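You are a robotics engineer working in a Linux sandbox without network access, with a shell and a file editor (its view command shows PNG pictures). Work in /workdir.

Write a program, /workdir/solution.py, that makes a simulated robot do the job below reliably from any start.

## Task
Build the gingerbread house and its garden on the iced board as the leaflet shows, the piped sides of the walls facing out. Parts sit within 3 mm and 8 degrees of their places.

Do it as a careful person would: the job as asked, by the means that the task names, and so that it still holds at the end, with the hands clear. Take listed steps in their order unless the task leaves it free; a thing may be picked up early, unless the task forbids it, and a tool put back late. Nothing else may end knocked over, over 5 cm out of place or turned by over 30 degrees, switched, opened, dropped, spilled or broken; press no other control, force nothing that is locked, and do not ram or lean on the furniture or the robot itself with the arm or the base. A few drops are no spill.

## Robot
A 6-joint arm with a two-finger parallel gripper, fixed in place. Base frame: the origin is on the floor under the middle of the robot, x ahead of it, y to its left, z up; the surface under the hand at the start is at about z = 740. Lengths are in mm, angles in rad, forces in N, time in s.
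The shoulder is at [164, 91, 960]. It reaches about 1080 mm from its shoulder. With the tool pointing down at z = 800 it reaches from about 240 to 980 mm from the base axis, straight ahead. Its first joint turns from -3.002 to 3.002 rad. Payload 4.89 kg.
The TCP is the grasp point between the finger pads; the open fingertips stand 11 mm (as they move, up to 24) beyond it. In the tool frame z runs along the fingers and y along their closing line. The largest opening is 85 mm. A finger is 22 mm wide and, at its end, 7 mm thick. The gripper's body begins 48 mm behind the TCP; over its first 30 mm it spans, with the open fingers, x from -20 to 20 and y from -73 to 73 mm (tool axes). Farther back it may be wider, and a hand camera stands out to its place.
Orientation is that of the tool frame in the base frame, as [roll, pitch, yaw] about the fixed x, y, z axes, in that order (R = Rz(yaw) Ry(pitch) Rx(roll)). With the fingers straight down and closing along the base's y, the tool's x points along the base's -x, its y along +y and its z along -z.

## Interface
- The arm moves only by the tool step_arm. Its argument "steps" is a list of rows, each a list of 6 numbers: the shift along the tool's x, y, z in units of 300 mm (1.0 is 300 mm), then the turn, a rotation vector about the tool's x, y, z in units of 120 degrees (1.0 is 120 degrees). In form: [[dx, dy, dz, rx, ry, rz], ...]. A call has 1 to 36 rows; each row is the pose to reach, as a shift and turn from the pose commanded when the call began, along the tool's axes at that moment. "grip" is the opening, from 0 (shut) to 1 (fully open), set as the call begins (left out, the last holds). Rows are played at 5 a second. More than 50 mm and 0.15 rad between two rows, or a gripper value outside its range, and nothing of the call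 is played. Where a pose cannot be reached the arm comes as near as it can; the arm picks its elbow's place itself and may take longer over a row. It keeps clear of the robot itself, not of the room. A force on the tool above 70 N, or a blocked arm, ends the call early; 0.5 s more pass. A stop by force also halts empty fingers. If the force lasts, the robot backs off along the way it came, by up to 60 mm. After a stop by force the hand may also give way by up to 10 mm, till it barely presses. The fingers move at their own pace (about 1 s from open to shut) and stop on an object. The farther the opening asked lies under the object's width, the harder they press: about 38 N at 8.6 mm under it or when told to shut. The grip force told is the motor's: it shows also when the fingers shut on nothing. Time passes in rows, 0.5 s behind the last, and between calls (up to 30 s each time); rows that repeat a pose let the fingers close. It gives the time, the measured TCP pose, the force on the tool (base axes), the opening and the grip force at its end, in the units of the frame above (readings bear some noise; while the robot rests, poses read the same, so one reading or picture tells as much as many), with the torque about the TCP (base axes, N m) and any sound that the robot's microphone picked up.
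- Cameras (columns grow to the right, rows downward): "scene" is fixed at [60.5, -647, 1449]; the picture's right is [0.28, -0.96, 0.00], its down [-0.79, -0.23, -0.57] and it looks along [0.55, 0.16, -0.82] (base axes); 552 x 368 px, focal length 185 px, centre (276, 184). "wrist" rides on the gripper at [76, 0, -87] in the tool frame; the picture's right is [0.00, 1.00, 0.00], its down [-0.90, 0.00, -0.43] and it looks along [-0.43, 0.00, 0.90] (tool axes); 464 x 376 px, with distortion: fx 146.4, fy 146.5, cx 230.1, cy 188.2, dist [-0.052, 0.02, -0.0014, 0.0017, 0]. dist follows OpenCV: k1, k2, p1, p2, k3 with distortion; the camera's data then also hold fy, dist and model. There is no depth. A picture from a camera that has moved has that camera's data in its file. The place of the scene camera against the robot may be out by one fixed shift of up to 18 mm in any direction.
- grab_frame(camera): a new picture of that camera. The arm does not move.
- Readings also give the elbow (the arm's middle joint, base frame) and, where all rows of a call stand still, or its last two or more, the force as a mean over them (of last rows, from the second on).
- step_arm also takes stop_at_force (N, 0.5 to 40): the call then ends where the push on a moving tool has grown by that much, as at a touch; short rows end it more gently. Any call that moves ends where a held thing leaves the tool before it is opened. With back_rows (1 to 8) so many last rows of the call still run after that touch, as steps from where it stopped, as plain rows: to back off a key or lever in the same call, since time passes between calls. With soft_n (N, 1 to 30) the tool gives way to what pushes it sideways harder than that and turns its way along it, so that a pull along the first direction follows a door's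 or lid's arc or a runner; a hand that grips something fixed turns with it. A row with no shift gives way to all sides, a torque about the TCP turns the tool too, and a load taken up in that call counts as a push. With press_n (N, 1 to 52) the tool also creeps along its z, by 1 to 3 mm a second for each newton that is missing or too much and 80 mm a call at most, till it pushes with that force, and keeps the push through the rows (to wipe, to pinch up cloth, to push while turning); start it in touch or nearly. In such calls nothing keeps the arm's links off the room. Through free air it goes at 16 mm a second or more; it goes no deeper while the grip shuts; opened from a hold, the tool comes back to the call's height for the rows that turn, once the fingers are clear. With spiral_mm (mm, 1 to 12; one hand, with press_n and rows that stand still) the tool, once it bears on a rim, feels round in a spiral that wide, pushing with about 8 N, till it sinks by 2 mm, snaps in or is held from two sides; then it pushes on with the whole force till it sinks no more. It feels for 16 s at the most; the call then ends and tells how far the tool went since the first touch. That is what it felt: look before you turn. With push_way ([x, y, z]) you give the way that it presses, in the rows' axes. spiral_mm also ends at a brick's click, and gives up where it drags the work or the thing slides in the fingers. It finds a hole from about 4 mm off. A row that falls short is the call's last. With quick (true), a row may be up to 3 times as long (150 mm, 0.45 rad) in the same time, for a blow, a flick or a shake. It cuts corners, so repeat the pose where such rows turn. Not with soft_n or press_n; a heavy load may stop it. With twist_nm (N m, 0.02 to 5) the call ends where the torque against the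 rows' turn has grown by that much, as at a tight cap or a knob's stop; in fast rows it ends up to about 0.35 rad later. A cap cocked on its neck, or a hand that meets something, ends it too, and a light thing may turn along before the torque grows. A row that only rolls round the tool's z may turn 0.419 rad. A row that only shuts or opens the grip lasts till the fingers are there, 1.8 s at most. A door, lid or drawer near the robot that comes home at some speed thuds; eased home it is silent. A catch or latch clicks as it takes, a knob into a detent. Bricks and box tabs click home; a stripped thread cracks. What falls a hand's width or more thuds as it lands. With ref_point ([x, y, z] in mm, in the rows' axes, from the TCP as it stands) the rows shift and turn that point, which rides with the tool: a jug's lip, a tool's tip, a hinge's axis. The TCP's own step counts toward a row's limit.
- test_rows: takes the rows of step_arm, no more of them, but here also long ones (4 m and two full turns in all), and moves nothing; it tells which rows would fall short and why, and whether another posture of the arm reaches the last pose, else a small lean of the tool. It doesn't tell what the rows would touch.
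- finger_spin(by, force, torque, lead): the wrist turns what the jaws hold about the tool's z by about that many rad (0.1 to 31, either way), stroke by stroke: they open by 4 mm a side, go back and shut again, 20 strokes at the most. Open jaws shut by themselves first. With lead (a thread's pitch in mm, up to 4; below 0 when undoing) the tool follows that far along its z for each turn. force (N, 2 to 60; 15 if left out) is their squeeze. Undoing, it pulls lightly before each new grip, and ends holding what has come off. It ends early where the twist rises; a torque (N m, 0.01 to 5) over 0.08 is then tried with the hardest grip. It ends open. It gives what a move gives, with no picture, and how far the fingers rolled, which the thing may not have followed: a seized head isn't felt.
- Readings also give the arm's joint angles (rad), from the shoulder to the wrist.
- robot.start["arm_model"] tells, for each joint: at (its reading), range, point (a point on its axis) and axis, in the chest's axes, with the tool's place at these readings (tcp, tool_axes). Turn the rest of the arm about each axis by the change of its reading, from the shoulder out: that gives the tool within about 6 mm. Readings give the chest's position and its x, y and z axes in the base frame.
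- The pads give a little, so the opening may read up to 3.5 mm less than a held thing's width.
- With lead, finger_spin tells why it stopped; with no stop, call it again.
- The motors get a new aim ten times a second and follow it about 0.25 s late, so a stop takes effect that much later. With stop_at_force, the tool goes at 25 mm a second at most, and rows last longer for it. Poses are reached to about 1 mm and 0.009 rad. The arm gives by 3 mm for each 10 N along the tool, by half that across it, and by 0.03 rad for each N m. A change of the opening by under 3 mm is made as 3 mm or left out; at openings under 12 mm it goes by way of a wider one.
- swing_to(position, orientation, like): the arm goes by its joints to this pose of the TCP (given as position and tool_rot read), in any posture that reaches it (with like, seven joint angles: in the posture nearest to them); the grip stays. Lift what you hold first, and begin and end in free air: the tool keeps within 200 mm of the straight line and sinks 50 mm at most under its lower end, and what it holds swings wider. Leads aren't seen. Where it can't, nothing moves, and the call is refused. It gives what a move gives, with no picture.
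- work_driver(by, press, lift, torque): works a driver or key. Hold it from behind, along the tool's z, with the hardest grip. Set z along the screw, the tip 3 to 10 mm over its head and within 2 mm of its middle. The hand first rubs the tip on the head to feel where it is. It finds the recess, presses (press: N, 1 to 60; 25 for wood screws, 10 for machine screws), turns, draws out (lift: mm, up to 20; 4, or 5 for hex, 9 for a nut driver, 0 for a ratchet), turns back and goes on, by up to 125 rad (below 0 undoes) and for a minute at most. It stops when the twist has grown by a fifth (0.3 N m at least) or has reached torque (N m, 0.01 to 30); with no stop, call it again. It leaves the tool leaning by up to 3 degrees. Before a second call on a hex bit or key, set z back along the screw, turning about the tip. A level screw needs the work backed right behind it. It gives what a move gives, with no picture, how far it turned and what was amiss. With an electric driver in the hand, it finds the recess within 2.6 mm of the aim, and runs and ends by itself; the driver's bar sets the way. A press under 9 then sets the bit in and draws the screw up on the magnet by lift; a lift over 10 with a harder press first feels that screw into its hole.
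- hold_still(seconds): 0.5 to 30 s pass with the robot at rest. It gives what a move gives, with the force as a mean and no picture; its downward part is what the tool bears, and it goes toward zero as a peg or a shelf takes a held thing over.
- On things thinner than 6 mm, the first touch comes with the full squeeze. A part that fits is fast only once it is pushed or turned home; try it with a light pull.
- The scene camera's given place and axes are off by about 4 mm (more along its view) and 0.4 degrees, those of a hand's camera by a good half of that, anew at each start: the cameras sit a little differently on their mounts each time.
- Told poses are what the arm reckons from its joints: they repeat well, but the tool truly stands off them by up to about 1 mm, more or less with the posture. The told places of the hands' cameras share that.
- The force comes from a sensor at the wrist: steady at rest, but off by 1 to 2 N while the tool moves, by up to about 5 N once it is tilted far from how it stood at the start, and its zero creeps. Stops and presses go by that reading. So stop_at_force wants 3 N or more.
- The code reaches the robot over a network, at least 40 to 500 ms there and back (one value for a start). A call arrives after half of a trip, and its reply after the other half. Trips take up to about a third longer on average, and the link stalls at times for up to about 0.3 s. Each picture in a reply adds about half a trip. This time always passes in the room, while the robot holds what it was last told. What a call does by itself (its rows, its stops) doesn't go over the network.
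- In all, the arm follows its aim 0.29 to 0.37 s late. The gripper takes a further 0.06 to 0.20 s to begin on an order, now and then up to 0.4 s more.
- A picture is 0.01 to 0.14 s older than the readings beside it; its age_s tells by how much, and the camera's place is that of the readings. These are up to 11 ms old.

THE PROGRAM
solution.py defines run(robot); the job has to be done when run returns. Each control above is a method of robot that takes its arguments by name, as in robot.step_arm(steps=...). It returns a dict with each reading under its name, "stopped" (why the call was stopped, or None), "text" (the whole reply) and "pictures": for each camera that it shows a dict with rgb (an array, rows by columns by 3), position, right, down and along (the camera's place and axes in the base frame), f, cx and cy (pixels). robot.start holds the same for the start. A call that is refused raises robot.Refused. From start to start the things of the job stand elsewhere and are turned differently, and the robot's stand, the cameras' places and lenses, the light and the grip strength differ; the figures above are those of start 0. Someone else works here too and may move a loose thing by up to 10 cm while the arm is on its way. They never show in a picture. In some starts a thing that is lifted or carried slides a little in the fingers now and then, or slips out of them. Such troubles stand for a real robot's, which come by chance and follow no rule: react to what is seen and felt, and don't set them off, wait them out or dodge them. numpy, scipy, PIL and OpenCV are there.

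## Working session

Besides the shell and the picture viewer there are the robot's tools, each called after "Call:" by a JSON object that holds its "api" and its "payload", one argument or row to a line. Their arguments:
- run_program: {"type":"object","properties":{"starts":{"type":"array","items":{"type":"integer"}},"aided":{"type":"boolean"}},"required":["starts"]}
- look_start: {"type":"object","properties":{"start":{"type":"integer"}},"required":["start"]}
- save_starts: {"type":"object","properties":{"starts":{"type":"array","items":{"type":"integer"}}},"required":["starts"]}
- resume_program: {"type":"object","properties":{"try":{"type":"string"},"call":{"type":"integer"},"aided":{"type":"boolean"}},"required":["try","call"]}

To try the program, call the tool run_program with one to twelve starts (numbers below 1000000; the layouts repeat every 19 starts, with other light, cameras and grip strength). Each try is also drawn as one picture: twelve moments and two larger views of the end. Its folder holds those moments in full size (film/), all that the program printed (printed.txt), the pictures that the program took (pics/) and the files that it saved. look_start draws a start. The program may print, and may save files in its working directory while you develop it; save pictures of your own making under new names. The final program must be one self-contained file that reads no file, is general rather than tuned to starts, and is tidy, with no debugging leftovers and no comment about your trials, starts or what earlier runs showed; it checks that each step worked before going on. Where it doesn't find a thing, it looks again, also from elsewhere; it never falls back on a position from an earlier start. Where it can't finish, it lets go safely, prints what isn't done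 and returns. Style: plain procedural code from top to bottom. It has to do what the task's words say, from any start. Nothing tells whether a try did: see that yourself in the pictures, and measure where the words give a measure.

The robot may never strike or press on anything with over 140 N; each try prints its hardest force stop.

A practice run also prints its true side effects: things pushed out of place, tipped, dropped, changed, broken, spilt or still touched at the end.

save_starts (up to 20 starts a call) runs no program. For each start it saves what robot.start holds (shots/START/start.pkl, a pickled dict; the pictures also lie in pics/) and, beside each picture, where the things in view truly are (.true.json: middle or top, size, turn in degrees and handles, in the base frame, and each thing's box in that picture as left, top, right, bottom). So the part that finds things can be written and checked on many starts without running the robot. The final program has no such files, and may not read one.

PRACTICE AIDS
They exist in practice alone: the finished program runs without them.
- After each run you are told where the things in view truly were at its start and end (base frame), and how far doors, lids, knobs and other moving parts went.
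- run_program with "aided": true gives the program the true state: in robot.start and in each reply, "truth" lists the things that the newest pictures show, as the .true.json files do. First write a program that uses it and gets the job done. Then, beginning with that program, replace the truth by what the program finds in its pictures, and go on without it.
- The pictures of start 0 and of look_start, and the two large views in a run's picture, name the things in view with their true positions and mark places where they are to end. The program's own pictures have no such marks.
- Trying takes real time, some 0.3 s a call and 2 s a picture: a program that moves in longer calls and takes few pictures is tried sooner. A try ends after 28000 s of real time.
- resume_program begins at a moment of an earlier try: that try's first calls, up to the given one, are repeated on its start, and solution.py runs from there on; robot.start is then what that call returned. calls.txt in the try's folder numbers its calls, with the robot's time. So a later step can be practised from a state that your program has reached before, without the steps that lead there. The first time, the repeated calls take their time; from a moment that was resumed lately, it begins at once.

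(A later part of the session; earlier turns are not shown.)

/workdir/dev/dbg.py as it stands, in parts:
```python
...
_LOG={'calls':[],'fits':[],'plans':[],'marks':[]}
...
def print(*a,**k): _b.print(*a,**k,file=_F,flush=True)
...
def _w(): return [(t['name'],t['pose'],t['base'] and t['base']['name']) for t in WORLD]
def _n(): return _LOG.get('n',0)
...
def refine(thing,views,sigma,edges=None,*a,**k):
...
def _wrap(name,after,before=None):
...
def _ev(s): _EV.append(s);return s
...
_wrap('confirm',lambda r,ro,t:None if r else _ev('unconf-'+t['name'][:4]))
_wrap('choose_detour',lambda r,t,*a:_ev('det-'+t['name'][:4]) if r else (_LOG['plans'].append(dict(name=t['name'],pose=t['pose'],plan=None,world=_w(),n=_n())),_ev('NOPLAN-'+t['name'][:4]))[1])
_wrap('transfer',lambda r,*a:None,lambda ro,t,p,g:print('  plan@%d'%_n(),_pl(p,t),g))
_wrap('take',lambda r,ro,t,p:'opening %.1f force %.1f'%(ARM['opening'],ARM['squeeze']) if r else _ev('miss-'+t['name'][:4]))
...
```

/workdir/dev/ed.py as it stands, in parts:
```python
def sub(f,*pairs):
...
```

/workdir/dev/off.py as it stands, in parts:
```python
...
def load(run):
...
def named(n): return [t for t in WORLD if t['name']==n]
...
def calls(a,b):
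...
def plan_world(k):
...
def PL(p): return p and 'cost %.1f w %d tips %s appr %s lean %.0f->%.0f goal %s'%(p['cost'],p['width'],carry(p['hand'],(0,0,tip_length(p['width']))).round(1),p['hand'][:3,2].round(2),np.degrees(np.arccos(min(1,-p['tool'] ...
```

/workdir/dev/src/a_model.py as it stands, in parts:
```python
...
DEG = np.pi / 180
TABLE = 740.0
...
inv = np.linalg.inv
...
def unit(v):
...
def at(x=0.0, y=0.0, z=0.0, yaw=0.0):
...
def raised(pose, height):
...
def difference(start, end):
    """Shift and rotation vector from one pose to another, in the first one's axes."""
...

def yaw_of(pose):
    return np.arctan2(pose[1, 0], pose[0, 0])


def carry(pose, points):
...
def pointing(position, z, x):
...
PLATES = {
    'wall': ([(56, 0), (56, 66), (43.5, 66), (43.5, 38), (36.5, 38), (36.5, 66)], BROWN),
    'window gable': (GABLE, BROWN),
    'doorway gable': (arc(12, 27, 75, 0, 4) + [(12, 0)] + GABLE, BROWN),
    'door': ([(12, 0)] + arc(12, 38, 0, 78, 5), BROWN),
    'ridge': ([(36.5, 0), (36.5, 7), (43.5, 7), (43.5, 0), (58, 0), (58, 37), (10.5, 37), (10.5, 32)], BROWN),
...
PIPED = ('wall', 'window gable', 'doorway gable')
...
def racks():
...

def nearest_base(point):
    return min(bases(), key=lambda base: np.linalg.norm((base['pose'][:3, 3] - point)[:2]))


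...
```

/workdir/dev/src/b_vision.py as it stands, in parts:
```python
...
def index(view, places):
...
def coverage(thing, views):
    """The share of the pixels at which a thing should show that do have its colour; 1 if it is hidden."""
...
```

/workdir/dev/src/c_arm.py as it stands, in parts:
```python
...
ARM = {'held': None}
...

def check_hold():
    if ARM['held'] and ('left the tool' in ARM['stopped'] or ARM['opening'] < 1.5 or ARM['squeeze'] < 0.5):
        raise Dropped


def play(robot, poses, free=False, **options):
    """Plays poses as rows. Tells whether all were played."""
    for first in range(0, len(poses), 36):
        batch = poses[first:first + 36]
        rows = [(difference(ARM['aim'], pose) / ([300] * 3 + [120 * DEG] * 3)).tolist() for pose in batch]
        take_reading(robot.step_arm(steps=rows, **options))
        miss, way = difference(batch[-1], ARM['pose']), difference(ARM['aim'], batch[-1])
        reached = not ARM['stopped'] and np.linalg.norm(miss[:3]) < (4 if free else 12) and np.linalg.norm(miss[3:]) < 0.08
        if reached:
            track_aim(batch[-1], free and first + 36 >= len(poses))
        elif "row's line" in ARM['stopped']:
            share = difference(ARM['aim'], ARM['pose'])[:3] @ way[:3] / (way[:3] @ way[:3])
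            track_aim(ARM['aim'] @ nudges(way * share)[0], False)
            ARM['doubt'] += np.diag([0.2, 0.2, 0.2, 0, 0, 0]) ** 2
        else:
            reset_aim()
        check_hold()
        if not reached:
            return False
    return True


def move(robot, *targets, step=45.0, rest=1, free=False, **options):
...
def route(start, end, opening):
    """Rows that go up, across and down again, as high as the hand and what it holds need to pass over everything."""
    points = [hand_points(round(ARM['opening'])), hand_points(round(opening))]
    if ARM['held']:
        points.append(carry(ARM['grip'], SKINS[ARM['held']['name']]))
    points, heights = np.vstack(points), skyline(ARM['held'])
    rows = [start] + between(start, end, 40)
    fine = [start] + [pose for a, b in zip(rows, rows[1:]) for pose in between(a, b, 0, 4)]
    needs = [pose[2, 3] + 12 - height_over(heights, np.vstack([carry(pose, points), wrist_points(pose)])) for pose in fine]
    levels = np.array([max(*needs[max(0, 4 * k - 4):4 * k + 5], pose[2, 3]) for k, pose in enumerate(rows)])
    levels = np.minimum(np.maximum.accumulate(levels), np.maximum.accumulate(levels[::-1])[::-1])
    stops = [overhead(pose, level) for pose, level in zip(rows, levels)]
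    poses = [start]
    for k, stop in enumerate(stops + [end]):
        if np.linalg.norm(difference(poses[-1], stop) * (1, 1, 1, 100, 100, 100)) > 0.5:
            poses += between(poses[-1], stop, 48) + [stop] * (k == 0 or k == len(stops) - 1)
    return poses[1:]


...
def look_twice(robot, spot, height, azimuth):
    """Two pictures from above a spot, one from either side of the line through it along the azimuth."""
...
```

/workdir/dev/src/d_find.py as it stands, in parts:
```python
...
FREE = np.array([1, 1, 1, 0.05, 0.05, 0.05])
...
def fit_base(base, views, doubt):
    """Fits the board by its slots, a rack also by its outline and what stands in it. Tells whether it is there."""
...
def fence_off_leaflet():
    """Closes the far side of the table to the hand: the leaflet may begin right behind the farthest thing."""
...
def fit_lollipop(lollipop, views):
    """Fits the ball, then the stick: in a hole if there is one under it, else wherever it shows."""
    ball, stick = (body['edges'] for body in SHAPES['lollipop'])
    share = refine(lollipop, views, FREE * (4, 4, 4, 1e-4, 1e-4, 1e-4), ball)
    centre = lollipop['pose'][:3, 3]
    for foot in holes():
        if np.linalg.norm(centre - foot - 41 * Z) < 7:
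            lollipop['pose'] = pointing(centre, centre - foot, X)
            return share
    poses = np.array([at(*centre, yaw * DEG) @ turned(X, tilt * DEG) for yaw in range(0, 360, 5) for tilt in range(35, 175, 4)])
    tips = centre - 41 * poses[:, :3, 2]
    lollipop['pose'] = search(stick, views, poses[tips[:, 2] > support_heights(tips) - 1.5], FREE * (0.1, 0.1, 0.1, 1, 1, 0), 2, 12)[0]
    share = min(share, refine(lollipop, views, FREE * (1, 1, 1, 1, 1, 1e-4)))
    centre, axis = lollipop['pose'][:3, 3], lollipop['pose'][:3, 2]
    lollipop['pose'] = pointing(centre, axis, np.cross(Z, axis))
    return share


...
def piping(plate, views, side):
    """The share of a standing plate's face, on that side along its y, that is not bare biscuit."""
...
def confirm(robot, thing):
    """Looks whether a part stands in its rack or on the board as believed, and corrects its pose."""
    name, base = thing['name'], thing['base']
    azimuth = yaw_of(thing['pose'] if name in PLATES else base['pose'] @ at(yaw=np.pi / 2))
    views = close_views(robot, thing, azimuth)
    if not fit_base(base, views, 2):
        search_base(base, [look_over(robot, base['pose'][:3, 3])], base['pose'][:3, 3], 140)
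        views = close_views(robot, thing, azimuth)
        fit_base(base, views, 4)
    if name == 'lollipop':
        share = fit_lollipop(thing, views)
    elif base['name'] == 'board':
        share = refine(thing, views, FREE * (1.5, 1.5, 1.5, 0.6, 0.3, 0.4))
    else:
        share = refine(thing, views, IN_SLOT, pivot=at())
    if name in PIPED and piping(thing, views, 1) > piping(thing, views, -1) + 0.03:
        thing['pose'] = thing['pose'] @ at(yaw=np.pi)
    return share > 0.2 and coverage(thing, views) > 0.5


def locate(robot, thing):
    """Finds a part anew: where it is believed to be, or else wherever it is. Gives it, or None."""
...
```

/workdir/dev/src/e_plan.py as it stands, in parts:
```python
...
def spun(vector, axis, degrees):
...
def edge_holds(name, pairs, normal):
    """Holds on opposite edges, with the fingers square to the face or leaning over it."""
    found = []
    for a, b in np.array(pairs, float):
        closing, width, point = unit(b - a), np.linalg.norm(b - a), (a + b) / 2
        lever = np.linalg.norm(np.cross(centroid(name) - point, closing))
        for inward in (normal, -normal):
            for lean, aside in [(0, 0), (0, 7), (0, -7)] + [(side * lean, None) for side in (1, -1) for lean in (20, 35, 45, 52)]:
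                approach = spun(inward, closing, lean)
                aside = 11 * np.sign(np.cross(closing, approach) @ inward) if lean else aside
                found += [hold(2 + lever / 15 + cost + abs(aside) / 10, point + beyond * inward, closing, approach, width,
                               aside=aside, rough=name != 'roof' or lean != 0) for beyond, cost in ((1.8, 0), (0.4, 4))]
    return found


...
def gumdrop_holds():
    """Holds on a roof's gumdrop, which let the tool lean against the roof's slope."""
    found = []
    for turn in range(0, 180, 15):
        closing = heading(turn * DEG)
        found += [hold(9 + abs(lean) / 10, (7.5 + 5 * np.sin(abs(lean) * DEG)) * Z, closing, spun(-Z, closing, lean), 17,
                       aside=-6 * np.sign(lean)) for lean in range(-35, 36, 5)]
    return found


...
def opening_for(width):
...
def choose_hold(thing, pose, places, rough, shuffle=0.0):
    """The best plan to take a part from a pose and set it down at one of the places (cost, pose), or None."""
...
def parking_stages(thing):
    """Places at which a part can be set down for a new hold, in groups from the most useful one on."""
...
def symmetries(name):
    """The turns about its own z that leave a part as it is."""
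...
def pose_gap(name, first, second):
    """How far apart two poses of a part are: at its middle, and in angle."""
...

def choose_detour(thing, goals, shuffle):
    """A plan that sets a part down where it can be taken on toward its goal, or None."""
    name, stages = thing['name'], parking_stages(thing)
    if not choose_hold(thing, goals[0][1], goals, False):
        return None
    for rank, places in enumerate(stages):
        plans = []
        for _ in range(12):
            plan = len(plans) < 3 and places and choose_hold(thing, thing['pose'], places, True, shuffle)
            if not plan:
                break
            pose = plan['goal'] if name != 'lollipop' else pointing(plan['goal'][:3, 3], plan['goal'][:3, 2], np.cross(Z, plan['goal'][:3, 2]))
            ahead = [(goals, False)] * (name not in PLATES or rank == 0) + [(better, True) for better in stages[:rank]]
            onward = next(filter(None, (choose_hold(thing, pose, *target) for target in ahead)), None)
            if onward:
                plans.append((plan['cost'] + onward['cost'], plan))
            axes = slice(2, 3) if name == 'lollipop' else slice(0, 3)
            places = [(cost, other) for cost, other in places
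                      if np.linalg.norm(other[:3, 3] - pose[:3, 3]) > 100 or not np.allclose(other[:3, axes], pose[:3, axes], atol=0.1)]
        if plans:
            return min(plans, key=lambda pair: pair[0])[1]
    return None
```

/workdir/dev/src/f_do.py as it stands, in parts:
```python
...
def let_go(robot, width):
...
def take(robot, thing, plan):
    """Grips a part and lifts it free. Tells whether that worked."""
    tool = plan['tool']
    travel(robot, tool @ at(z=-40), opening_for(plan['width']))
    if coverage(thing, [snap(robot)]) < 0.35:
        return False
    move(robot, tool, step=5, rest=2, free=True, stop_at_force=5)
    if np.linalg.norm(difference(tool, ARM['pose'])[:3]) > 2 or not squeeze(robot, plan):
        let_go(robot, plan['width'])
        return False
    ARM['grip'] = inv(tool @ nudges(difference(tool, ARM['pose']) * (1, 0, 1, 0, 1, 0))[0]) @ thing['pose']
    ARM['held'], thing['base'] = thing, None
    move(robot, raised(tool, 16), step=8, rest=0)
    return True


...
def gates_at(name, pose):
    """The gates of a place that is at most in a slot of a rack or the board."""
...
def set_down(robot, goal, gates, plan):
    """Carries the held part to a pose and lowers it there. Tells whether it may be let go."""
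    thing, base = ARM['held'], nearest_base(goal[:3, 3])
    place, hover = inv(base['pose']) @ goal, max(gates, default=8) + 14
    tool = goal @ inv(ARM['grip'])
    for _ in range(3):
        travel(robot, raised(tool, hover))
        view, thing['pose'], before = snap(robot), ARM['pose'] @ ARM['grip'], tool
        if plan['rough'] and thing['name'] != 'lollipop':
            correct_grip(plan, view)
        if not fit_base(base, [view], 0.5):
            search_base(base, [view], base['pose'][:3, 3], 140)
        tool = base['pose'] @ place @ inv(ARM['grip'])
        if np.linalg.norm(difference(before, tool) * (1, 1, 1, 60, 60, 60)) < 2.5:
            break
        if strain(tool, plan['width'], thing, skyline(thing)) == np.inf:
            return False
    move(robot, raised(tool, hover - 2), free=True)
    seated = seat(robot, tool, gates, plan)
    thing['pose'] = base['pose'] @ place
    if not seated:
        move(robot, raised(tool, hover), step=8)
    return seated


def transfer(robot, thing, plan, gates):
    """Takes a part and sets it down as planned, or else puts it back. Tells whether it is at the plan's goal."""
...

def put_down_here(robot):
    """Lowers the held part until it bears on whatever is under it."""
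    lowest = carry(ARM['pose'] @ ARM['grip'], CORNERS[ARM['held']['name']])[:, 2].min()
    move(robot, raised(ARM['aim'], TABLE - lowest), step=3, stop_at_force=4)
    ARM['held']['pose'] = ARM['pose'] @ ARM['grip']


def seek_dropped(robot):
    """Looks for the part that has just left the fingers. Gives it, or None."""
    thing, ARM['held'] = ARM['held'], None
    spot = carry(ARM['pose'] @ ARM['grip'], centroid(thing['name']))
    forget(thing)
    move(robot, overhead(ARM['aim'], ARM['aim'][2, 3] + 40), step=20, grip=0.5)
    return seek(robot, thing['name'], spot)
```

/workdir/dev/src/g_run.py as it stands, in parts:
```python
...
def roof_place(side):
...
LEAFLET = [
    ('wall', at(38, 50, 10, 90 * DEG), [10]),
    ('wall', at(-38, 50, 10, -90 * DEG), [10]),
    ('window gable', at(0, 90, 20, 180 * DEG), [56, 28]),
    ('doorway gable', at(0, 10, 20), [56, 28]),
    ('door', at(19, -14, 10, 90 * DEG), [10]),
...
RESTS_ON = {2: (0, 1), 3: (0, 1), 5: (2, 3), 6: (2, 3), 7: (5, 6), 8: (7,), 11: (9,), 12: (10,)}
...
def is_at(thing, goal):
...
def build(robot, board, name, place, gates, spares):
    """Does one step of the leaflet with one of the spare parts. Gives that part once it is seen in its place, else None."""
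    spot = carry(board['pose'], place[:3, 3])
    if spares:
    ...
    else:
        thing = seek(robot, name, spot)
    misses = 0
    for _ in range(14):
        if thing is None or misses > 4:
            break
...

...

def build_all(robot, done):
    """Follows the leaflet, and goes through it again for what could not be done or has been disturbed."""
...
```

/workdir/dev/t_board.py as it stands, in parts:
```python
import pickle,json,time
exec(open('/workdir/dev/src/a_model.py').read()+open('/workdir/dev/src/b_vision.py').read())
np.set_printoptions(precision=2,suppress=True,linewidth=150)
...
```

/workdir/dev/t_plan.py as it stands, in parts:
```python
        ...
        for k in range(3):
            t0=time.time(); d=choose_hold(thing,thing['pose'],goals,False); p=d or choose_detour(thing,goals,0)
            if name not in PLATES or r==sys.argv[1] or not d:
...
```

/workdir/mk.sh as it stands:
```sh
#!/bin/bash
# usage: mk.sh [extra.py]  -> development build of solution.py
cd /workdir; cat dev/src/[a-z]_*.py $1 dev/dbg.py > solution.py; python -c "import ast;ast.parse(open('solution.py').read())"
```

```bash
cd /workdir && python - <<'E'
exec(open('dev/off.py').read())
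load('021_start209'); calls(366,372); calls(386,393); 
for f in L['fits']:
    if f['name']=='lollipop' and f['views'][0]>370: 
        b=[w for w in f['world'] if w[0]=='board'][0][1]; print(f['views'],carry(inv(b),f['pose'][:3,3]))
load('021_start218'); calls(376,381); calls(395,400)
for f in L['fits']:
    if f['name']=='lollipop' and f['views'][0]>380: 
        b=[w for w in f['world'] if w[0]=='board'][0][1]; print(f['views'],carry(inv(b),f['pose'][:3,3]))
E
for r in runs/019_start*; do grep "fit lollipop" $r/log.txt | awk '{z=$0; sub(/.*\(/,"",z); split(z,a,/[, ]/); if (a[3]>788) print z}' | tr '\n' ' '; echo; done
```

```text
366 step_arm 20 {} t 788.5 [354.8, -472.9, 829.1] F [0.1, -0.6, 0.7] o 16.8 30.2 
367 pic
368 step_arm 2 {} t 790.3 [355.4, -473.7, 827.2] F [-0.4, -0.6, 1.1] o 16.8 30.1 
369 step_arm 10 {'stop_at_force': 4} t 793.1 [355.4, -473.9, 805.2] F [-0.2, -0.9, 1.7] o 16.8 29.7 stopped in row 10: the force on the tool changed b
370 step_arm 3 {'grip': 27.0} t 795.0 [355.3, -473.9, 805.2] F [0.0, -0.7, 1.1] o 26.8 0.0 
371 step_arm 3 {} t 796.4 [372.0, -460.5, 838.7] F [-0.5, -0.6, 0.3] o 26.8 0.0 
372 step_arm 36 {} t 804.6 [332.6, -398.0, 843.1] F [0.1, -0.7, 0.1] o 26.8 0.0 
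386 step_arm 14 {} t 835.3 [381.5, -450.1, 828.1] F [-0.2, 0.0, 0.4] o 17.2 29.6 
387 pic
388 step_arm 2 {} t 837.1 [381.4, -450.5, 826.1] F [0.1, -0.2, 0.3] o 17.2 30.3 
389 step_arm 10 {'stop_at_force': 4} t 839.2 [381.3, -449.8, 811.9] F [-0.1, -0.4, 0.3] o 17.2 29.3 stopped in row 7: the force on the tool changed by
390 step_arm 6 {'stop_at_force': 4} t 840.6 [381.3, -449.5, 811.6] F [0.2, 0.0, 0.1] o 17.2 30.2 stopped in row 3: the force on the tool changed by
391 step_arm 3 {'grip': 27.0} t 842.5 [381.3, -449.5, 811.4] F [0.0, -0.1, -0.1] o 26.8 0.1 
392 step_arm 3 {} t 843.9 [382.7, -448.1, 851.3] F [-0.2, -0.6, -0.2] o 26.8 0.1 
393 step_arm 36 {} t 852.2 [367.6, -359.4, 842.7] F [0.2, -0.2, 0.7] o 26.8 0.1 
[374, 376] [  26.78 -102.31   52.32]
[378, 380] [ 236.42 -163.64   45.66]
[378, 380] [ 236.46 -163.7    45.63]
[395, 397] [-26.15 -99.68  51.86]
[438, 440, 442, 444] [  28.89 -102.97   52.14]
[438, 440, 442, 444] [-25.68 -99.79  52.01]
[458, 460] [  28.73 -102.85   52.1 ]
[462, 464, 466, 468] [-25.73 -99.77  52.14]
[462, 464, 466, 468] [  28.87 -103.22   51.77]
[482, 484, 486, 488] [-25.7  -99.94  52.13]
[482, 484, 486, 488] [  28.94 -103.31   51.7 ]
376 step_arm 17 {} t 841.2 [525.0, -628.4, 823.4] F [-0.7, 0.2, -0.4] o 17.6 26.8 
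377 pic
378 step_arm 2 {} t 842.8 [525.3, -628.1, 821.3] F [-0.8, 0.1, 0.1] o 17.6 27.0 
379 step_arm 10 {'stop_at_force': 4} t 845.6 [525.2, -628.8, 799.5] F [-0.1, 0.6, 3.1] o 17.6 26.6 
380 step_arm 3 {'grip': 27.0} t 847.6 [525.3, -628.8, 798.4] F [0.1, 0.3, 0.3] o 27.4 0.1 
381 step_arm 3 {} t 849.1 [501.9, -648.5, 823.7] F [-0.2, 0.2, -0.1] o 27.4 0.1 
395 step_arm 17 {} t 878.1 [506.1, -578.0, 828.0] F [0.6, 1.0, 0.0] o 16.9 27.2 
396 pic
397 step_arm 2 {} t 879.6 [506.1, -577.8, 826.0] F [0.5, 0.7, -0.3] o 16.9 26.4 
398 step_arm 10 {'stop_at_force': 4} t 882.2 [505.9, -577.6, 804.5] F [1.1, 1.0, 0.4] o 16.9 26.4 stopped in row 10: the force on the tool changed b
399 step_arm 3 {'grip': 27.0} t 884.0 [505.9, -577.5, 804.5] F [1.0, 1.1, -0.1] o 27.7 0.1 
400 step_arm 3 {} t 885.5 [506.0, -577.7, 845.0] F [0.7, 1.1, -0.9] o 27.7 0.1 
[383, 385] [  25.77 -100.02   51.84]
[387, 389] [-220.79  196.75   45.78]
[387, 389] [-220.78  196.76   45.67]
[402, 404] [ -25.24 -103.42   51.51]
[447, 449, 451, 453] [ 26.13 -99.65  51.73]
[447, 449, 451, 453] [ -24.83 -103.13   51.68]
[482, 484] [ 25.78 -99.91  51.96]
[486, 488] [ -24.75 -103.36   51.43]
[499, 501, 503, 505] [  25.84 -100.12   51.79]
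[499, 501, 503, 505] [ -25.09 -103.49   51.56]
[534, 536, 538, 540] [  26.16 -100.12   51.71]
[534, 536, 538, 540] [ -24.78 -103.54   51.58]
345.3,-487.5,790.3 yaw -35.2 tilt 0.1) 382.2,-451.5,790.4 yaw 24.8 tilt 0.0) 
382.3,-452.0,791.2 yaw -54.6 tilt 0.1) 418.8,-415.6,791.4 yaw 145.3 tilt 0.1) 
387.1,-527.4,790.9 yaw 24.2 tilt 0.1) 423.5,-490.3,790.4 yaw 64.1 tilt 0.0) 
374.7,-559.9,791.2 yaw 13.7 tilt 0.1) 
367.0,-374.7,790.7 yaw -33.6 tilt 0.1) 402.8,-337.0,790.9 yaw 26.4 tilt 0.0) 
461.9,-548.8,790.6 yaw 104.2 tilt 0.0) 
380.0,-310.7,790.9 yaw 84.8 tilt 0.1) 
489.1,-429.6,790.8 yaw -21.9 tilt 0.0) 529.1,-467.1,790.8 yaw -1.9 tilt 0.0) 
541.6,-616.0,791.1 yaw 109.9 tilt 0.1) 506.0,-578.4,790.5 yaw -30.2 tilt 0.1) 
679.5,-417.1,791.1 yaw -31.4 tilt 0.0) 
419.9,-360.9,791.0 yaw -11.3 tilt 0.0) 
379.6,-380.3,790.7 yaw 84.9 tilt 0.1) 
```

```bash
cd /workdir && cat > /tmp/e5.py <<'E'
exec(open('dev/ed.py').read())
sub('c_arm.py',"""    if ARM['held'] and ('left the tool' in ARM['stopped'] or ARM['opening'] < 1.5 or ARM['squeeze'] < 0.5):
""","""    if ARM['held'] and (ARM['opening'] < 1.5 or ARM['squeeze'] < 1.2):
""",
"""        check_hold()
        if not reached:
            return False
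    return True
""","""        check_hold()
        if 'left the tool' in ARM['stopped']:
            # The fingers are not holding any less than they should, so the way goes on from the nearest row.
            row = first + np.argmin([separation(ARM['pose'], pose) for pose in batch])
            return play(robot, poses[row:], free, **options)
        if not reached:
            return False
    return True
""",
"if np.linalg.norm(difference(poses[-1], stop) * (1, 1, 1, 100, 100, 100)) > 0.5:","if separation(poses[-1], stop) > 0.5:")
sub('a_model.py',"""def yaw_of(pose):""",'''def separation(first, second):
    """How far apart two poses are, with a turn counted as the way it makes at the rim of a large part."""
    return np.linalg.norm(difference(first, second) * (1, 1, 1, 60, 60, 60))


def yaw_of(pose):''')
sub('f_do.py',"if np.linalg.norm(difference(before, tool) * (1, 1, 1, 60, 60, 60)) < 2.5:","if separation(before, tool) < 2.5:",
"step=20, grip=0.5)","step=20, grip=opening_for(max(ARM['opening'], 33)) / 85)",
'''"""Grips a part and lifts it free. Tells whether that worked."""''','''"""Grips a part. Tells whether that worked."""''',
"""    ARM['held'], thing['base'] = thing, None
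    move(robot, raised(tool, 16), step=8, rest=0)
    return True
""","""    ARM['held'] = thing
    return True
""",
"""        return False
    arrived = set_down(""","""        return False
    thing['base'] = None
    move(robot, raised(plan['tool'], 16), step=8, rest=0)
    arrived = set_down(""",
'''def put_down_here(robot):''','''def straighten(robot, lollipop, goal):
    """Sets a lollipop that leans in its hole upright."""
    upright = at(*(goal - lollipop['pose'])[:2, 3] / 8) @ goal
    plan = choose_hold(lollipop, lollipop['pose'], [(0, pointing(upright[:3, 3], Z, lollipop['pose'][:3, 0]))], False)
    if plan and take(robot, lollipop, plan):
        move(robot, plan['goal'] @ inv(ARM['grip']), step=1.5, rest=3, stop_at_force=5)
        lollipop['pose'] = plan['goal']
        let_go(robot, plan['width'])


def put_down_here(robot):''')
sub('e_plan.py',"spun(-Z, closing, lean), 17,","spun(-Z, closing, lean), 18,",
"""            for lean, aside in [(0, 0), (0, 7), (0, -7)] + [(side * lean, None) for side in (1, -1) for lean in (20, 35, 45, 52)]:
                approach = spun(inward, closing, lean)
                aside = 11 * np.sign(np.cross(closing, approach) @ inward) if lean else aside
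""","""            for lean, aside in leans:
                approach = spun(inward, closing, lean)
                aside *= np.sign(np.cross(closing, approach) @ inward) if lean else 1
""",
'''    """Holds on opposite edges, with the fingers square to the face or leaning over it."""
''','''    """Holds on opposite edges, with the fingers square to the face, leaning over it or along it."""
    leans = [(0, 0), (0, 7), (0, -7)] + [(side * lean, aside) for side in (1, -1)
                                         for lean, aside in ((20, 11), (35, 11), (45, 11), (52, 11), (80, 3))]
''')
s=open('dev/src/e_plan.py').read()
s=s[:s.index('def choose_detour')]+'''def own_frame(name, pose):
    """A part's pose as it would be found: a lollipop's x lies level."""
    return pointing(pose[:3, 3], pose[:3, 2], np.cross(Z, pose[:3, 2])) if name == 'lollipop' else pose


def choose_detour(thing, pose, goals, stages, shuffle, depth):
    """A plan that sets a part down where it can be taken on toward its goal, by up to depth more detours, or None."""
    name = thing['name']
    axes = slice(2, 3) if name == 'lollipop' else slice(0, 3)
    for rank, places in enumerate(stages):
        plans = []
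        for _ in range(12):
            plan = len(plans) < 3 - 2 * depth and places and choose_hold(thing, pose, places, True, shuffle)
            if not plan:
                break
            parked = own_frame(name, plan['goal'])
            ahead = [(goals, False)] * (name not in PLATES or rank == 0) + [(better, True) for better in stages[:rank]]
            onward = next(filter(None, (choose_hold(thing, parked, *target) for target in ahead)), None)
            onward = onward or depth and choose_detour(thing, parked, goals, stages, 0, depth - 1)
            if onward:
                plans.append((plan['cost'] + onward['cost'], plan))
            places = [(cost, other) for cost, other in places
                      if np.linalg.norm(other[:3, 3] - parked[:3, 3]) > 100 or not np.allclose(other[:3, axes], parked[:3, axes], atol=0.1)]
        if plans:
            return min(plans, key=lambda pair: pair[0])[1]
    return None


def choose_plan(thing, goal, shuffle):
    """A plan for the next move that brings a part toward its goal, or None; and whether that move ends at the goal.

    A plate goes to its goal only from a slot of a rack, where its piped side can be seen.
    """
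    goals = [(0, goal @ turn) for turn in symmetries(thing['name'])]
    if thing['name'] not in PLATES or in_rack(thing):
        plan = choose_hold(thing, thing['pose'], goals, False, shuffle)
        if plan:
            return plan, True
    if not choose_hold(thing, goal, goals, False):
        return None, False
    stages = parking_stages(thing)
    return next(filter(None, (choose_detour(thing, thing['pose'], goals, stages, shuffle, depth) for depth in (0, 1))), None), False
'''
open('dev/src/e_plan.py','w').write(s)
sub('a_model.py',"""def nearest_base(point):""","""def in_rack(thing):
    return any(thing['base'] is rack for rack in racks())


def nearest_base(point):""")
sub('d_find.py',"if name in PIPED and piping(","if name in PIPED and in_rack(thing) and piping(",
"coverage(thing, views) > 0.5","coverage(thing, views) > 0.4",
"""            lollipop['pose'] = pointing(centre, centre - foot, X)
""","""            seated = np.linalg.norm(centre - foot) < 43
            lollipop['pose'] = pointing(foot + 41 * unit(centre - foot) if seated else centre, centre - foot, X)
""")
s=open('dev/src/g_run.py').read()
a,b=s.index("    misses = 0\n"),s.index("def build_all")
s=s[:a]+'''    misses = straightened = 0
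    for _ in range(16):
        if thing is None or misses > 4:
            break
        goal = board['pose'] @ place
        fence_off_leaflet()
        try:
            if is_at(thing, goal):
                thing['base'] = board
                if name != 'lollipop' or straightened == 2 or pose_gap(name, thing['pose'], goal)[1] < 2.5 * DEG:
                    return thing
                straighten(robot, thing, goal)
                straightened += 1
            else:
                plan, last = choose_plan(thing, goal, misses)
                if plan and transfer(robot, thing, plan, gates if last else gates_at(name, plan['goal'])):
                    thing['base'] = board if last else None
                else:
                    misses += 1 if plan else 3
            thing = locate(robot, thing)
        except Dropped:
            thing = seek_dropped(robot)
    return None


def disturbed(robot, board, done):
    """Looks over the board. Gives the steps whose parts do not seem to be in their places, and bear none that are."""
    views = [view for y in (-70, 50)
             for view in look_twice(robot, carry(board['pose'], (0, y, 0)), TABLE + 290, yaw_of(board['pose']) + np.pi / 2)]
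    fit_base(board, views, 2)
    amiss = []
    for step in sorted(done, reverse=True):
        thing = done[step]
        if all(other in amiss for other in done if step in RESTS_ON.get(other, ())):
            refine(thing, views, FREE * (1, 1, 1, 0.3, 0.3, 0.3))
            if coverage(thing, views) < 0.35 or not is_at(thing, board['pose'] @ LEAFLET[step][1]):
                amiss.append(step)
    return amiss


'''+s[b:]
open('dev/src/g_run.py','w').write(s)
s=open('dev/dbg.py').read()
a=s.index("_wrap('choose_detour'");b=s.index("_wrap('transfer'")
s=s[:a]+"""_wrap('choose_plan',lambda r,t,*a:None if r[1] else _ev('det-'+t['name'][:4]) if r[0] else (_LOG['plans'].append(dict(name=t['name'],pose=t['pose'],plan=None,world=_w(),n=_n())),_ev('NOPLAN-'+t['name'][:4]))[1])
_wrap('straighten',lambda r,*a:_ev('str'))
"""+s[b:]
open('dev/dbg.py','w').write(s)
s=open('dev/t_plan.py').read()
s=s.replace("d=choose_hold(thing,thing['pose'],goals,False); p=d or choose_detour(thing,goals,0)","p,d=choose_plan(thing,goals[0][1],0)")
open('dev/t_plan.py','w').write(s)
E
python /tmp/e5.py; cat >> dev/off.py <<'E'
def chain(t,goal,n=5,quiet=False):
    out=[]
    for k in range(n):
        t0=time.time(); fence_off_leaflet(); p,d=choose_plan(t,goal,0); out.append(p)
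        if not quiet: print('  %.0fs'%(time.time()-t0),d,PL(p))
        if d or not p: return d,out
        t['pose']=own_frame(t['name'],p['goal']); t['base']=None
        if t['name'] in PLATES and t['pose'][2,2]>.99: t['base']=nearest_base(t['pose'][:3,3])
    return False,out
E
python - <<'E'
exec(open('dev/off.py').read())
load('021_start218'); t=plan_world(197); b=named('board')[0]
chain(t,b['pose']@roof_place(-1))
E
```

```text
  1s False cost 11.2 w 66 tips [-9.   0.  -1.5] appr [-0.57  0.    0.82] lean 35->55 goal (305.9,-776.6,802.0 yaw 70.1 tilt 90.0)
  1s False cost 6.0 w 66 tips [23.5  0.   1.8] appr [-0.98  0.    0.17] lean 10->10 goal (310.4,-780.5,802.0 yaw 70.1 tilt 90.0)
  0s True cost 19.2 w 18 tips [-4.7  1.3 13.8] appr [-0.55  0.15 -0.82] lean 56->44 goal (617.6,-477.1,828.4 yaw 40.4 tilt 40.0)
```

```bash
cd /workdir && ./mk.sh
```

```text
(no output)
```

Call:
{"api": "run_program", "payload": {
  "starts": [231,233,234,235,238,239,241,244]
}}

```text
start 231: the program ran to its end; ended at 81 s after 31 calls; force stops 0; side effects: none; picture: runs/022_start231/film.png
truly, at the start (base frame, mm): iced board middle [426.0, -474.0, 750.0], turned -46.0 degrees; biscuit door middle [555.0, -298.0, 769.0], turned -135.0 degrees; ridge biscuit middle [91.0, -643.0, 762.0], turned -138.0 degrees; biscuit chimney middle [508.0, -213.0, 771.0], turned 49.0 degrees; iced snowman middle [239.0, -577.0, 775.0], turned -138.0 degrees; biscuit wall middle [703.0, -226.0, 777.0], turned -135.0 degrees; doorway gable middle [742.0, -272.0, 789.0], turned -135.0 degrees; roof biscuit middle [586.0, -145.0, 764.0], turned 99.0 degrees; forked tree half middle [647.0, -368.0, 779.0], turned -135.0 degrees; pointed tree half middle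 [604.0, -326.0, 784.0], turned -135.0 degrees; gingerbread man middle [600.0, -252.0, 778.0], turned -135.0 degrees; biscuit fence middle [671.0, -181.0, 763.0], turned -135.0 degrees; pink lollipop middle [432.0, -249.0, 762.0], turned -34.0 degrees; biscuit wall middle [161.0, -722.0, 777.0], turned -138.0 degrees; window gable middle [205.0, -763.0, 789.0], turned -138.0 degrees; roof biscuit middle [93.0, -540.0, 764.0], turned 135.0 degrees
truly, at the end (base frame, mm): iced board middle [426.0, -474.0, 750.0], turned -46.0 degrees; biscuit door middle [555.0, -298.0, 769.0], turned -135.0 degrees; ridge biscuit middle [91.0, -643.0, 762.0], turned -138.0 degrees; biscuit chimney middle [508.0, -213.0, 771.0], turned 49.0 degrees; iced snowman middle [239.0, -577.0, 775.0], turned -138.0 degrees; biscuit wall middle [703.0, -226.0, 777.0], turned -135.0 degrees; doorway gable middle [742.0, -272.0, 789.0], turned -135.0 degrees; roof biscuit middle [586.0, -145.0, 764.0], turned 99.0 degrees; forked tree half middle [647.0, -368.0, 779.0], turned -135.0 degrees; pointed tree half middle [604.0, -326.0, 784.0], turned -135.0 degrees; gingerbread man middle [600.0, -252.0, 778.0], turned -135.0 degrees; biscuit fence middle [671.0, -181.0, 763.0], turned -135.0 degrees; pink lollipop middle [432.0, -249.0, 762.0], turned -34.0 degrees; biscuit wall middle [161.0, -722.0, 777.0], turned -138.0 degrees; window gable middle [205.0, -763.0, 789.0], turned -138.0 degrees; roof biscuit middle [93.0, -540.0, 764.0], turned 135.0 degrees
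 | Not in place: wall, wall, window gable, doorway gable, door, roof, roof, ridge, chimney, forked tree
calls 31 real 143 cpu 27

start 233: the program ran to its end; ended at 1366 s after 607 calls; force stops 0; side effects: none; picture: runs/022_start233/film.png
truly, at the start (base frame, mm): iced board middle [551.0, -604.0, 750.0], turned -135.0 degrees; biscuit door middle [628.0, -359.0, 769.0], turned -135.0 degrees; ridge biscuit middle [156.0, -742.0, 762.0], turned -135.0 degrees; biscuit chimney middle [540.0, -241.0, 771.0], turned -22.0 degrees; iced snowman middle [301.0, -668.0, 775.0], turned -135.0 degrees; biscuit wall middle [776.0, -288.0, 777.0], turned -135.0 degrees; doorway gable middle [815.0, -334.0, 789.0], turned -135.0 degrees; roof biscuit middle [666.0, -144.0, 764.0], turned -99.0 degrees; forked tree half middle [720.0, -430.0, 779.0], turned -135.0 degrees; pointed tree half middle [677.0, -387.0, 784.0], turned -135.0 degrees; gingerbread man middle [674.0, -313.0, 778.0], turned -135.0 degrees; biscuit fence middle [745.0, -243.0, 763.0], turned -135.0 degrees; pink lollipop middle [758.0, -453.0, 746.0], turned -35.0 degrees; biscuit wall middle [230.0, -817.0, 777.0], turned -135.0 degrees; window gable middle [276.0, -856.0, 789.0], turned -135.0 degrees; roof biscuit middle [69.0, -712.0, 764.0], turned 148.0 degrees
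truly, at the end (base frame, mm): iced board middle [531.0, -631.0, 749.0], turned -131.0 degrees; biscuit door middle [508.0, -635.0, 775.0], turned 139.0 degrees; ridge biscuit middle [570.0, -662.0, 851.0], turned -41.0 degrees; biscuit chimney middle [570.0, -662.0, 872.0], turned 50.0 degrees; iced snowman middle [434.0, -697.0, 782.0], turned -131.0 degrees; biscuit wall middle [594.0, -634.0, 783.0], turned -41.0 degrees; doorway gable middle [539.0, -636.0, 805.0], turned 49.0 degrees; roof biscuit middle [595.0, -634.0, 836.0], turned -41.0 degrees; forked tree half middle [648.0, -587.0, 785.0], turned -131.0 degrees; pointed tree half middle [647.0, -587.0, 800.0], turned 139.0 degrees; gingerbread man middle [546.0, -544.0, 784.0], turned -131.0 degrees; biscuit fence middle [585.0, -421.0, 762.0], turned -129.0 degrees; pink lollipop middle [473.0, -548.0, 775.0], turned -105.0 degrees; biscuit wall middle [544.0, -692.0, 783.0], turned -41.0 degrees; window gable middle [599.0, -688.0, 805.0], turned 49.0 degrees; roof biscuit middle [544.0, -690.0, 836.0], turned 139.0 degrees
DROP-wall seek-wall det-wall DROP-door seek-door DROP-roof seek-roof DROP-poin seek-poin str det-loll miss-loll unconf-fenc det-fenc | Not in place: fence
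calls 607 real 1876 cpu 157

start 234: the program ran to its end; ended at 81 s after 31 calls; force stops 0; side effects: none; picture: runs/022_start234/film.png
truly, at the start (base frame, mm): iced board middle [469.0, -363.0, 750.0], turned -135.0 degrees; biscuit door middle [639.0, -161.0, 769.0], turned -126.0 degrees; ridge biscuit middle [120.0, -563.0, 762.0], turned -133.0 degrees; biscuit chimney middle [855.0, -179.0, 751.0], turned 152.0 degrees; iced snowman middle [262.0, -482.0, 775.0], turned -133.0 degrees; biscuit wall middle [775.0, -68.0, 777.0], turned -126.0 degrees; doorway gable middle [820.0, -107.0, 789.0], turned -126.0 degrees; roof biscuit middle [641.0, 45.0, 764.0], turned 1.0 degrees; forked tree half middle [741.0, -216.0, 779.0], turned -126.0 degrees; pointed tree half middle [693.0, -181.0, 784.0], turned -126.0 degrees; gingerbread man middle [677.0, -108.0, 778.0], turned -126.0 degrees; biscuit fence middle [736.0, -27.0, 763.0], turned -126.0 degrees; pink lollipop middle [546.0, -21.0, 746.0], turned -46.0 degrees; biscuit wall middle [198.0, -634.0, 777.0], turned -133.0 degrees; window gable middle [245.0, -671.0, 789.0], turned -133.0 degrees; roof biscuit middle [78.0, -524.0, 764.0], turned -133.0 degrees
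truly, at the end (base frame, mm): iced board middle [469.0, -363.0, 750.0], turned -135.0 degrees; biscuit door middle [639.0, -161.0, 769.0], turned -126.0 degrees; ridge biscuit middle [120.0, -563.0, 762.0], turned -133.0 degrees; biscuit chimney middle [855.0, -179.0, 751.0], turned 152.0 degrees; iced snowman middle [262.0, -482.0, 775.0], turned -133.0 degrees; biscuit wall middle [775.0, -68.0, 777.0], turned -126.0 degrees; doorway gable middle [820.0, -107.0, 789.0], turned -126.0 degrees; roof biscuit middle [641.0, 45.0, 764.0], turned 1.0 degrees; forked tree half middle [741.0, -216.0, 779.0], turned -126.0 degrees; pointed tree half middle [693.0, -181.0, 784.0], turned -126.0 degrees; gingerbread man middle [677.0, -108.0, 778.0], turned -126.0 degrees; biscuit fence middle [736.0, -27.0, 763.0], turned -126.0 degrees; biscuit wall middle [198.0, -634.0, 777.0], turned -133.0 degrees; window gable middle [245.0, -671.0, 789.0], turned -133.0 degrees; roof biscuit middle [78.0, -524.0, 764.0], turned -133.0 degrees; forked tree half middle [337.0, -571.0, 779.0], turned -133.0 degrees
 | Not in place: wall, wall, window gable, doorway gable, door, roof, roof, ridge, chimney, forked tree
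calls 31 real 139 cpu 26

start 235: the program ran to its end; ended at 356 s after 159 calls; force stops 0; side effects: none; picture: runs/022_start235/film.png
truly, at the start (base frame, mm): iced board middle [443.0, -522.0, 750.0], turned 138.0 degrees; biscuit door middle [510.0, -304.0, 769.0], turned -142.0 degrees; ridge biscuit middle [88.0, -727.0, 762.0], turned -131.0 degrees; biscuit chimney middle [619.0, -91.0, 771.0], turned -3.0 degrees; iced snowman middle [228.0, -644.0, 775.0], turned -131.0 degrees; biscuit wall middle [666.0, -251.0, 777.0], turned -142.0 degrees; doorway gable middle [699.0, -302.0, 789.0], turned -142.0 degrees; roof biscuit middle [520.0, -144.0, 764.0], turned -75.0 degrees; forked tree half middle [593.0, -385.0, 779.0], turned -142.0 degrees; pointed tree half middle [556.0, -338.0, 784.0], turned -142.0 degrees; gingerbread man middle [561.0, -264.0, 778.0], turned -142.0 degrees; biscuit fence middle [640.0, -202.0, 763.0], turned -142.0 degrees; pink lollipop middle [454.0, -208.0, 769.0], turned -142.0 degrees; biscuit wall middle [167.0, -797.0, 777.0], turned -131.0 degrees; window gable middle [215.0, -833.0, 789.0], turned -131.0 degrees; roof biscuit middle [-5.0, -666.0, 761.0], turned -129.0 degrees
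truly, at the end (base frame, mm): iced board middle [443.0, -522.0, 750.0], turned 138.0 degrees; biscuit door middle [438.0, -499.0, 775.0], turned -131.0 degrees; ridge biscuit middle [88.0, -727.0, 762.0], turned -131.0 degrees; biscuit chimney middle [619.0, -91.0, 771.0], turned -3.0 degrees; iced snowman middle [228.0, -644.0, 775.0], turned -131.0 degrees; biscuit wall middle [438.0, -584.0, 783.0], turned 48.0 degrees; doorway gable middle [436.0, -529.0, 805.0], turned 138.0 degrees; roof biscuit middle [520.0, -144.0, 764.0], turned -75.0 degrees; forked tree half middle [593.0, -385.0, 779.0], turned -142.0 degrees; pointed tree half middle [556.0, -338.0, 784.0], turned -142.0 degrees; gingerbread man middle [561.0, -264.0, 778.0], turned -142.0 degrees; biscuit fence middle [640.0, -202.0, 763.0], turned -142.0 degrees; pink lollipop middle [454.0, -208.0, 769.0], turned -142.0 degrees; biscuit wall middle [381.0, -534.0, 783.0], turned -132.0 degrees; window gable middle [383.0, -588.0, 805.0], turned -42.0 degrees; roof biscuit middle [-5.0, -666.0, 761.0], turned -129.0 degrees
 | Not in place: roof, roof, ridge, chimney, forked tree, forked tree, pointed tree, pointed tree, snow
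calls 159 real 497 cpu 79

start 238: the program ran to its end; ended at 1942 s after 929 calls; force stops 0; side effects: gh roof0 broken; gh roof1 broken; picture: runs/022_start238/film.png
truly, at the start (base frame, mm): iced board middle [618.0, -501.0, 750.0], turned 129.0 degrees; biscuit door middle [658.0, -249.0, 769.0], turned -134.0 degrees; ridge biscuit middle [218.0, -630.0, 762.0], turned -129.0 degrees; biscuit chimney middle [750.0, -57.0, 771.0], turned 59.0 degrees; iced snowman middle [354.0, -540.0, 775.0], turned -129.0 degrees; biscuit wall middle [806.0, -176.0, 777.0], turned -134.0 degrees; doorway gable middle [845.0, -221.0, 789.0], turned -134.0 degrees; roof biscuit middle [646.0, -49.0, 764.0], turned -114.0 degrees; forked tree half middle [752.0, -318.0, 779.0], turned -134.0 degrees; pointed tree half middle [708.0, -277.0, 784.0], turned -134.0 degrees; biscuit fence middle [773.0, -130.0, 763.0], turned -134.0 degrees; biscuit wall middle [300.0, -696.0, 777.0], turned -129.0 degrees; window gable middle [350.0, -729.0, 789.0], turned -129.0 degrees; roof biscuit middle [145.0, -576.0, 764.0], turned -117.0 degrees; forked tree half middle [435.0, -624.0, 779.0], turned -129.0 degrees; pointed tree half middle [388.0, -586.0, 784.0], turned -129.0 degrees
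truly, at the end (base frame, mm): iced board middle [618.0, -501.0, 750.0], turned 129.0 degrees; biscuit door middle [616.0, -477.0, 775.0], turned -141.0 degrees; ridge biscuit middle [218.0, -630.0, 762.0], turned -129.0 degrees; iced snowman middle [571.0, -395.0, 781.0], turned -51.0 degrees; biscuit wall middle [603.0, -561.0, 783.0], turned 39.0 degrees; doorway gable middle [609.0, -506.0, 805.0], turned 129.0 degrees; roof biscuit middle [601.0, -561.0, 836.0], turned -141.0 degrees; forked tree half middle [640.0, -623.0, 785.0], turned 129.0 degrees; pointed tree half middle [640.0, -622.0, 800.0], turned -141.0 degrees; gingerbread man middle [614.0, -424.0, 784.0], turned 129.0 degrees; biscuit fence middle [635.0, -364.0, 769.0], turned 129.0 degrees; pink lollipop middle [712.0, -459.0, 775.0], turned -76.0 degrees; window gable middle [548.0, -556.0, 805.0], turned -50.0 degrees; roof biscuit middle [554.0, -500.0, 834.0], turned 39.0 degrees; forked tree half middle [503.0, -452.0, 785.0], turned -52.0 degrees; pointed tree half middle [503.0, -451.0, 800.0], turned -141.0 degrees
miss-roof miss-roof miss-roof miss-roof miss-roof FAIL-roof det-snow det-loll miss-loll det-loll amiss[6] unconf-roof seek-roof-NONE FAIL-roof seek-roof-NONE FAIL-roof | Not in place: roof, ridge, chimney
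calls 929 real 2644 cpu 350

start 239: the program ran to its end; ended at 1093 s after 524 calls; force stops 0; side effects: none; picture: runs/022_start239/film.png
truly, at the start (base frame, mm): iced board middle [513.0, -407.0, 750.0], turned -131.0 degrees; biscuit door middle [634.0, -212.0, 769.0], turned -133.0 degrees; ridge biscuit middle [170.0, -621.0, 762.0], turned -131.0 degrees; biscuit chimney middle [535.0, -140.0, 771.0], turned -44.0 degrees; iced snowman middle [310.0, -538.0, 775.0], turned -131.0 degrees; biscuit wall middle [780.0, -137.0, 777.0], turned -133.0 degrees; doorway gable middle [820.0, -182.0, 789.0], turned -133.0 degrees; roof biscuit middle [651.0, -71.0, 764.0], turned 39.0 degrees; forked tree half middle [728.0, -280.0, 779.0], turned -133.0 degrees; pointed tree half middle [684.0, -239.0, 784.0], turned -133.0 degrees; gingerbread man middle [678.0, -165.0, 778.0], turned -133.0 degrees; biscuit fence middle [747.0, -92.0, 763.0], turned -133.0 degrees; pink lollipop middle [525.0, -88.0, 746.0], turned -41.0 degrees; biscuit wall middle [249.0, -690.0, 777.0], turned -131.0 degrees; window gable middle [298.0, -726.0, 789.0], turned -131.0 degrees; roof biscuit middle [133.0, -527.0, 764.0], turned 138.0 degrees
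truly, at the end (base frame, mm): iced board middle [513.0, -407.0, 750.0], turned -131.0 degrees; biscuit door middle [490.0, -412.0, 775.0], turned 138.0 degrees; ridge biscuit middle [551.0, -439.0, 851.0], turned -42.0 degrees; biscuit chimney middle [550.0, -439.0, 872.0], turned -132.0 degrees; iced snowman middle [416.0, -471.0, 781.0], turned -132.0 degrees; biscuit wall middle [575.0, -411.0, 783.0], turned 138.0 degrees; doorway gable middle [520.0, -413.0, 805.0], turned -132.0 degrees; roof biscuit middle [575.0, -411.0, 836.0], turned -42.0 degrees; forked tree half middle [630.0, -364.0, 785.0], turned -132.0 degrees; pointed tree half middle [630.0, -363.0, 800.0], turned 138.0 degrees; gingerbread man middle [528.0, -321.0, 784.0], turned -131.0 degrees; biscuit fence middle [500.0, -270.0, 769.0], turned -130.0 degrees; pink lollipop middle [454.0, -322.0, 775.0], turned -13.0 degrees; window gable middle [581.0, -466.0, 805.0], turned 48.0 degrees; roof biscuit middle [526.0, -467.0, 836.0], turned 138.0 degrees; forked tree half middle [486.0, -529.0, 785.0], turned -131.0 degrees
str str det-loll miss-loll det-loll str | The house and its garden are built.
calls 524 real 1499 cpu 136

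start 241: the program ran to its end; ended at 85 s after 31 calls; force stops 0; side effects: none; picture: runs/022_start241/film.png
truly, at the start (base frame, mm): iced board middle [469.0, -433.0, 750.0], turned -135.0 degrees; biscuit door middle [596.0, -240.0, 769.0], turned -131.0 degrees; ridge biscuit middle [125.0, -610.0, 762.0], turned -135.0 degrees; biscuit chimney middle [725.0, -390.0, 750.0], turned 179.0 degrees; iced snowman middle [269.0, -535.0, 775.0], turned -135.0 degrees; biscuit wall middle [739.0, -159.0, 777.0], turned -131.0 degrees; doorway gable middle [781.0, -202.0, 789.0], turned -131.0 degrees; roof biscuit middle [565.0, -155.0, 764.0], turned 49.0 degrees; forked tree half middle [693.0, -304.0, 779.0], turned -131.0 degrees; pointed tree half middle [647.0, -265.0, 784.0], turned -131.0 degrees; gingerbread man middle [639.0, -191.0, 778.0], turned -131.0 degrees; biscuit fence middle [704.0, -115.0, 763.0], turned -131.0 degrees; biscuit wall middle [199.0, -684.0, 777.0], turned -135.0 degrees; window gable middle [245.0, -723.0, 789.0], turned -135.0 degrees; roof biscuit middle [83.0, -569.0, 764.0], turned -135.0 degrees; forked tree half middle [340.0, -627.0, 779.0], turned -135.0 degrees
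truly, at the end (base frame, mm): iced board middle [469.0, -433.0, 750.0], turned -135.0 degrees; biscuit door middle [596.0, -240.0, 769.0], turned -131.0 degrees; ridge biscuit middle [125.0, -610.0, 762.0], turned -135.0 degrees; biscuit chimney middle [725.0, -390.0, 750.0], turned 179.0 degrees; iced snowman middle [269.0, -535.0, 775.0], turned -135.0 degrees; biscuit wall middle [739.0, -159.0, 777.0], turned -131.0 degrees; doorway gable middle [781.0, -202.0, 789.0], turned -131.0 degrees; roof biscuit middle [565.0, -155.0, 764.0], turned 49.0 degrees; forked tree half middle [693.0, -304.0, 779.0], turned -131.0 degrees; pointed tree half middle [647.0, -265.0, 784.0], turned -131.0 degrees; gingerbread man middle [639.0, -191.0, 778.0], turned -131.0 degrees; biscuit fence middle [704.0, -115.0, 763.0], turned -131.0 degrees; biscuit wall middle [199.0, -684.0, 777.0], turned -135.0 degrees; window gable middle [245.0, -723.0, 789.0], turned -135.0 degrees; roof biscuit middle [83.0, -569.0, 764.0], turned -135.0 degrees; forked tree half middle [340.0, -627.0, 779.0], turned -135.0 degrees
 | Not in place: wall, wall, window gable, doorway gable, door, roof, roof, ridge, chimney, forked tree
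calls 31 real 133 cpu 29

start 244: the program ran to its end; ended at 794 s after 435 calls; force stops 0; side effects: none; picture: runs/022_start244/film.png
truly, at the start (base frame, mm): iced board middle [492.0, -355.0, 750.0], turned 141.0 degrees; biscuit door middle [628.0, -218.0, 769.0], turned -135.0 degrees; ridge biscuit middle [147.0, -613.0, 762.0], turned -128.0 degrees; biscuit chimney middle [752.0, 21.0, 750.0], turned -47.0 degrees; iced snowman middle [282.0, -522.0, 775.0], turned -128.0 degrees; biscuit wall middle [776.0, -147.0, 777.0], turned -135.0 degrees; doorway gable middle [815.0, -193.0, 789.0], turned -135.0 degrees; roof biscuit middle [660.0, -52.0, 764.0], turned 179.0 degrees; forked tree half middle [720.0, -288.0, 779.0], turned -135.0 degrees; pointed tree half middle [677.0, -246.0, 784.0], turned -135.0 degrees; gingerbread man middle [674.0, -172.0, 778.0], turned -135.0 degrees; biscuit fence middle [745.0, -101.0, 763.0], turned -135.0 degrees; pink lollipop middle [561.0, -129.0, 769.0], turned -135.0 degrees; biscuit wall middle [230.0, -678.0, 777.0], turned -128.0 degrees; window gable middle [280.0, -711.0, 789.0], turned -128.0 degrees; roof biscuit middle [87.0, -539.0, 764.0], turned -128.0 degrees
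truly, at the end (base frame, mm): iced board middle [492.0, -355.0, 750.0], turned 141.0 degrees; ridge biscuit middle [461.0, -394.0, 852.0], turned -129.0 degrees; biscuit chimney middle [461.0, -393.0, 872.0], turned -39.0 degrees; iced snowman middle [425.0, -260.0, 781.0], turned -39.0 degrees; doorway gable middle [486.0, -362.0, 805.0], turned 141.0 degrees; roof biscuit middle [489.0, -418.0, 836.0], turned -129.0 degrees; forked tree half middle [540.0, -470.0, 785.0], turned 141.0 degrees; pointed tree half middle [539.0, -471.0, 800.0], turned -129.0 degrees; gingerbread man middle [473.0, -281.0, 784.0], turned 140.0 degrees; biscuit fence middle [483.0, -217.0, 769.0], turned 141.0 degrees; pink lollipop middle [535.0, -261.0, 775.0], turned -144.0 degrees; window gable middle [436.0, -424.0, 805.0], turned -39.0 degrees; roof biscuit middle [432.0, -370.0, 836.0], turned -129.0 degrees; forked tree half middle [369.0, -331.0, 785.0], turned -39.0 degrees; pointed tree half middle [369.0, -331.0, 800.0], turned -129.0 degrees; gingerbread man middle [579.0, -368.0, 784.0], turned -40.0 degrees
 | The house and its garden are built.
calls 435 real 1105 cpu 84
```

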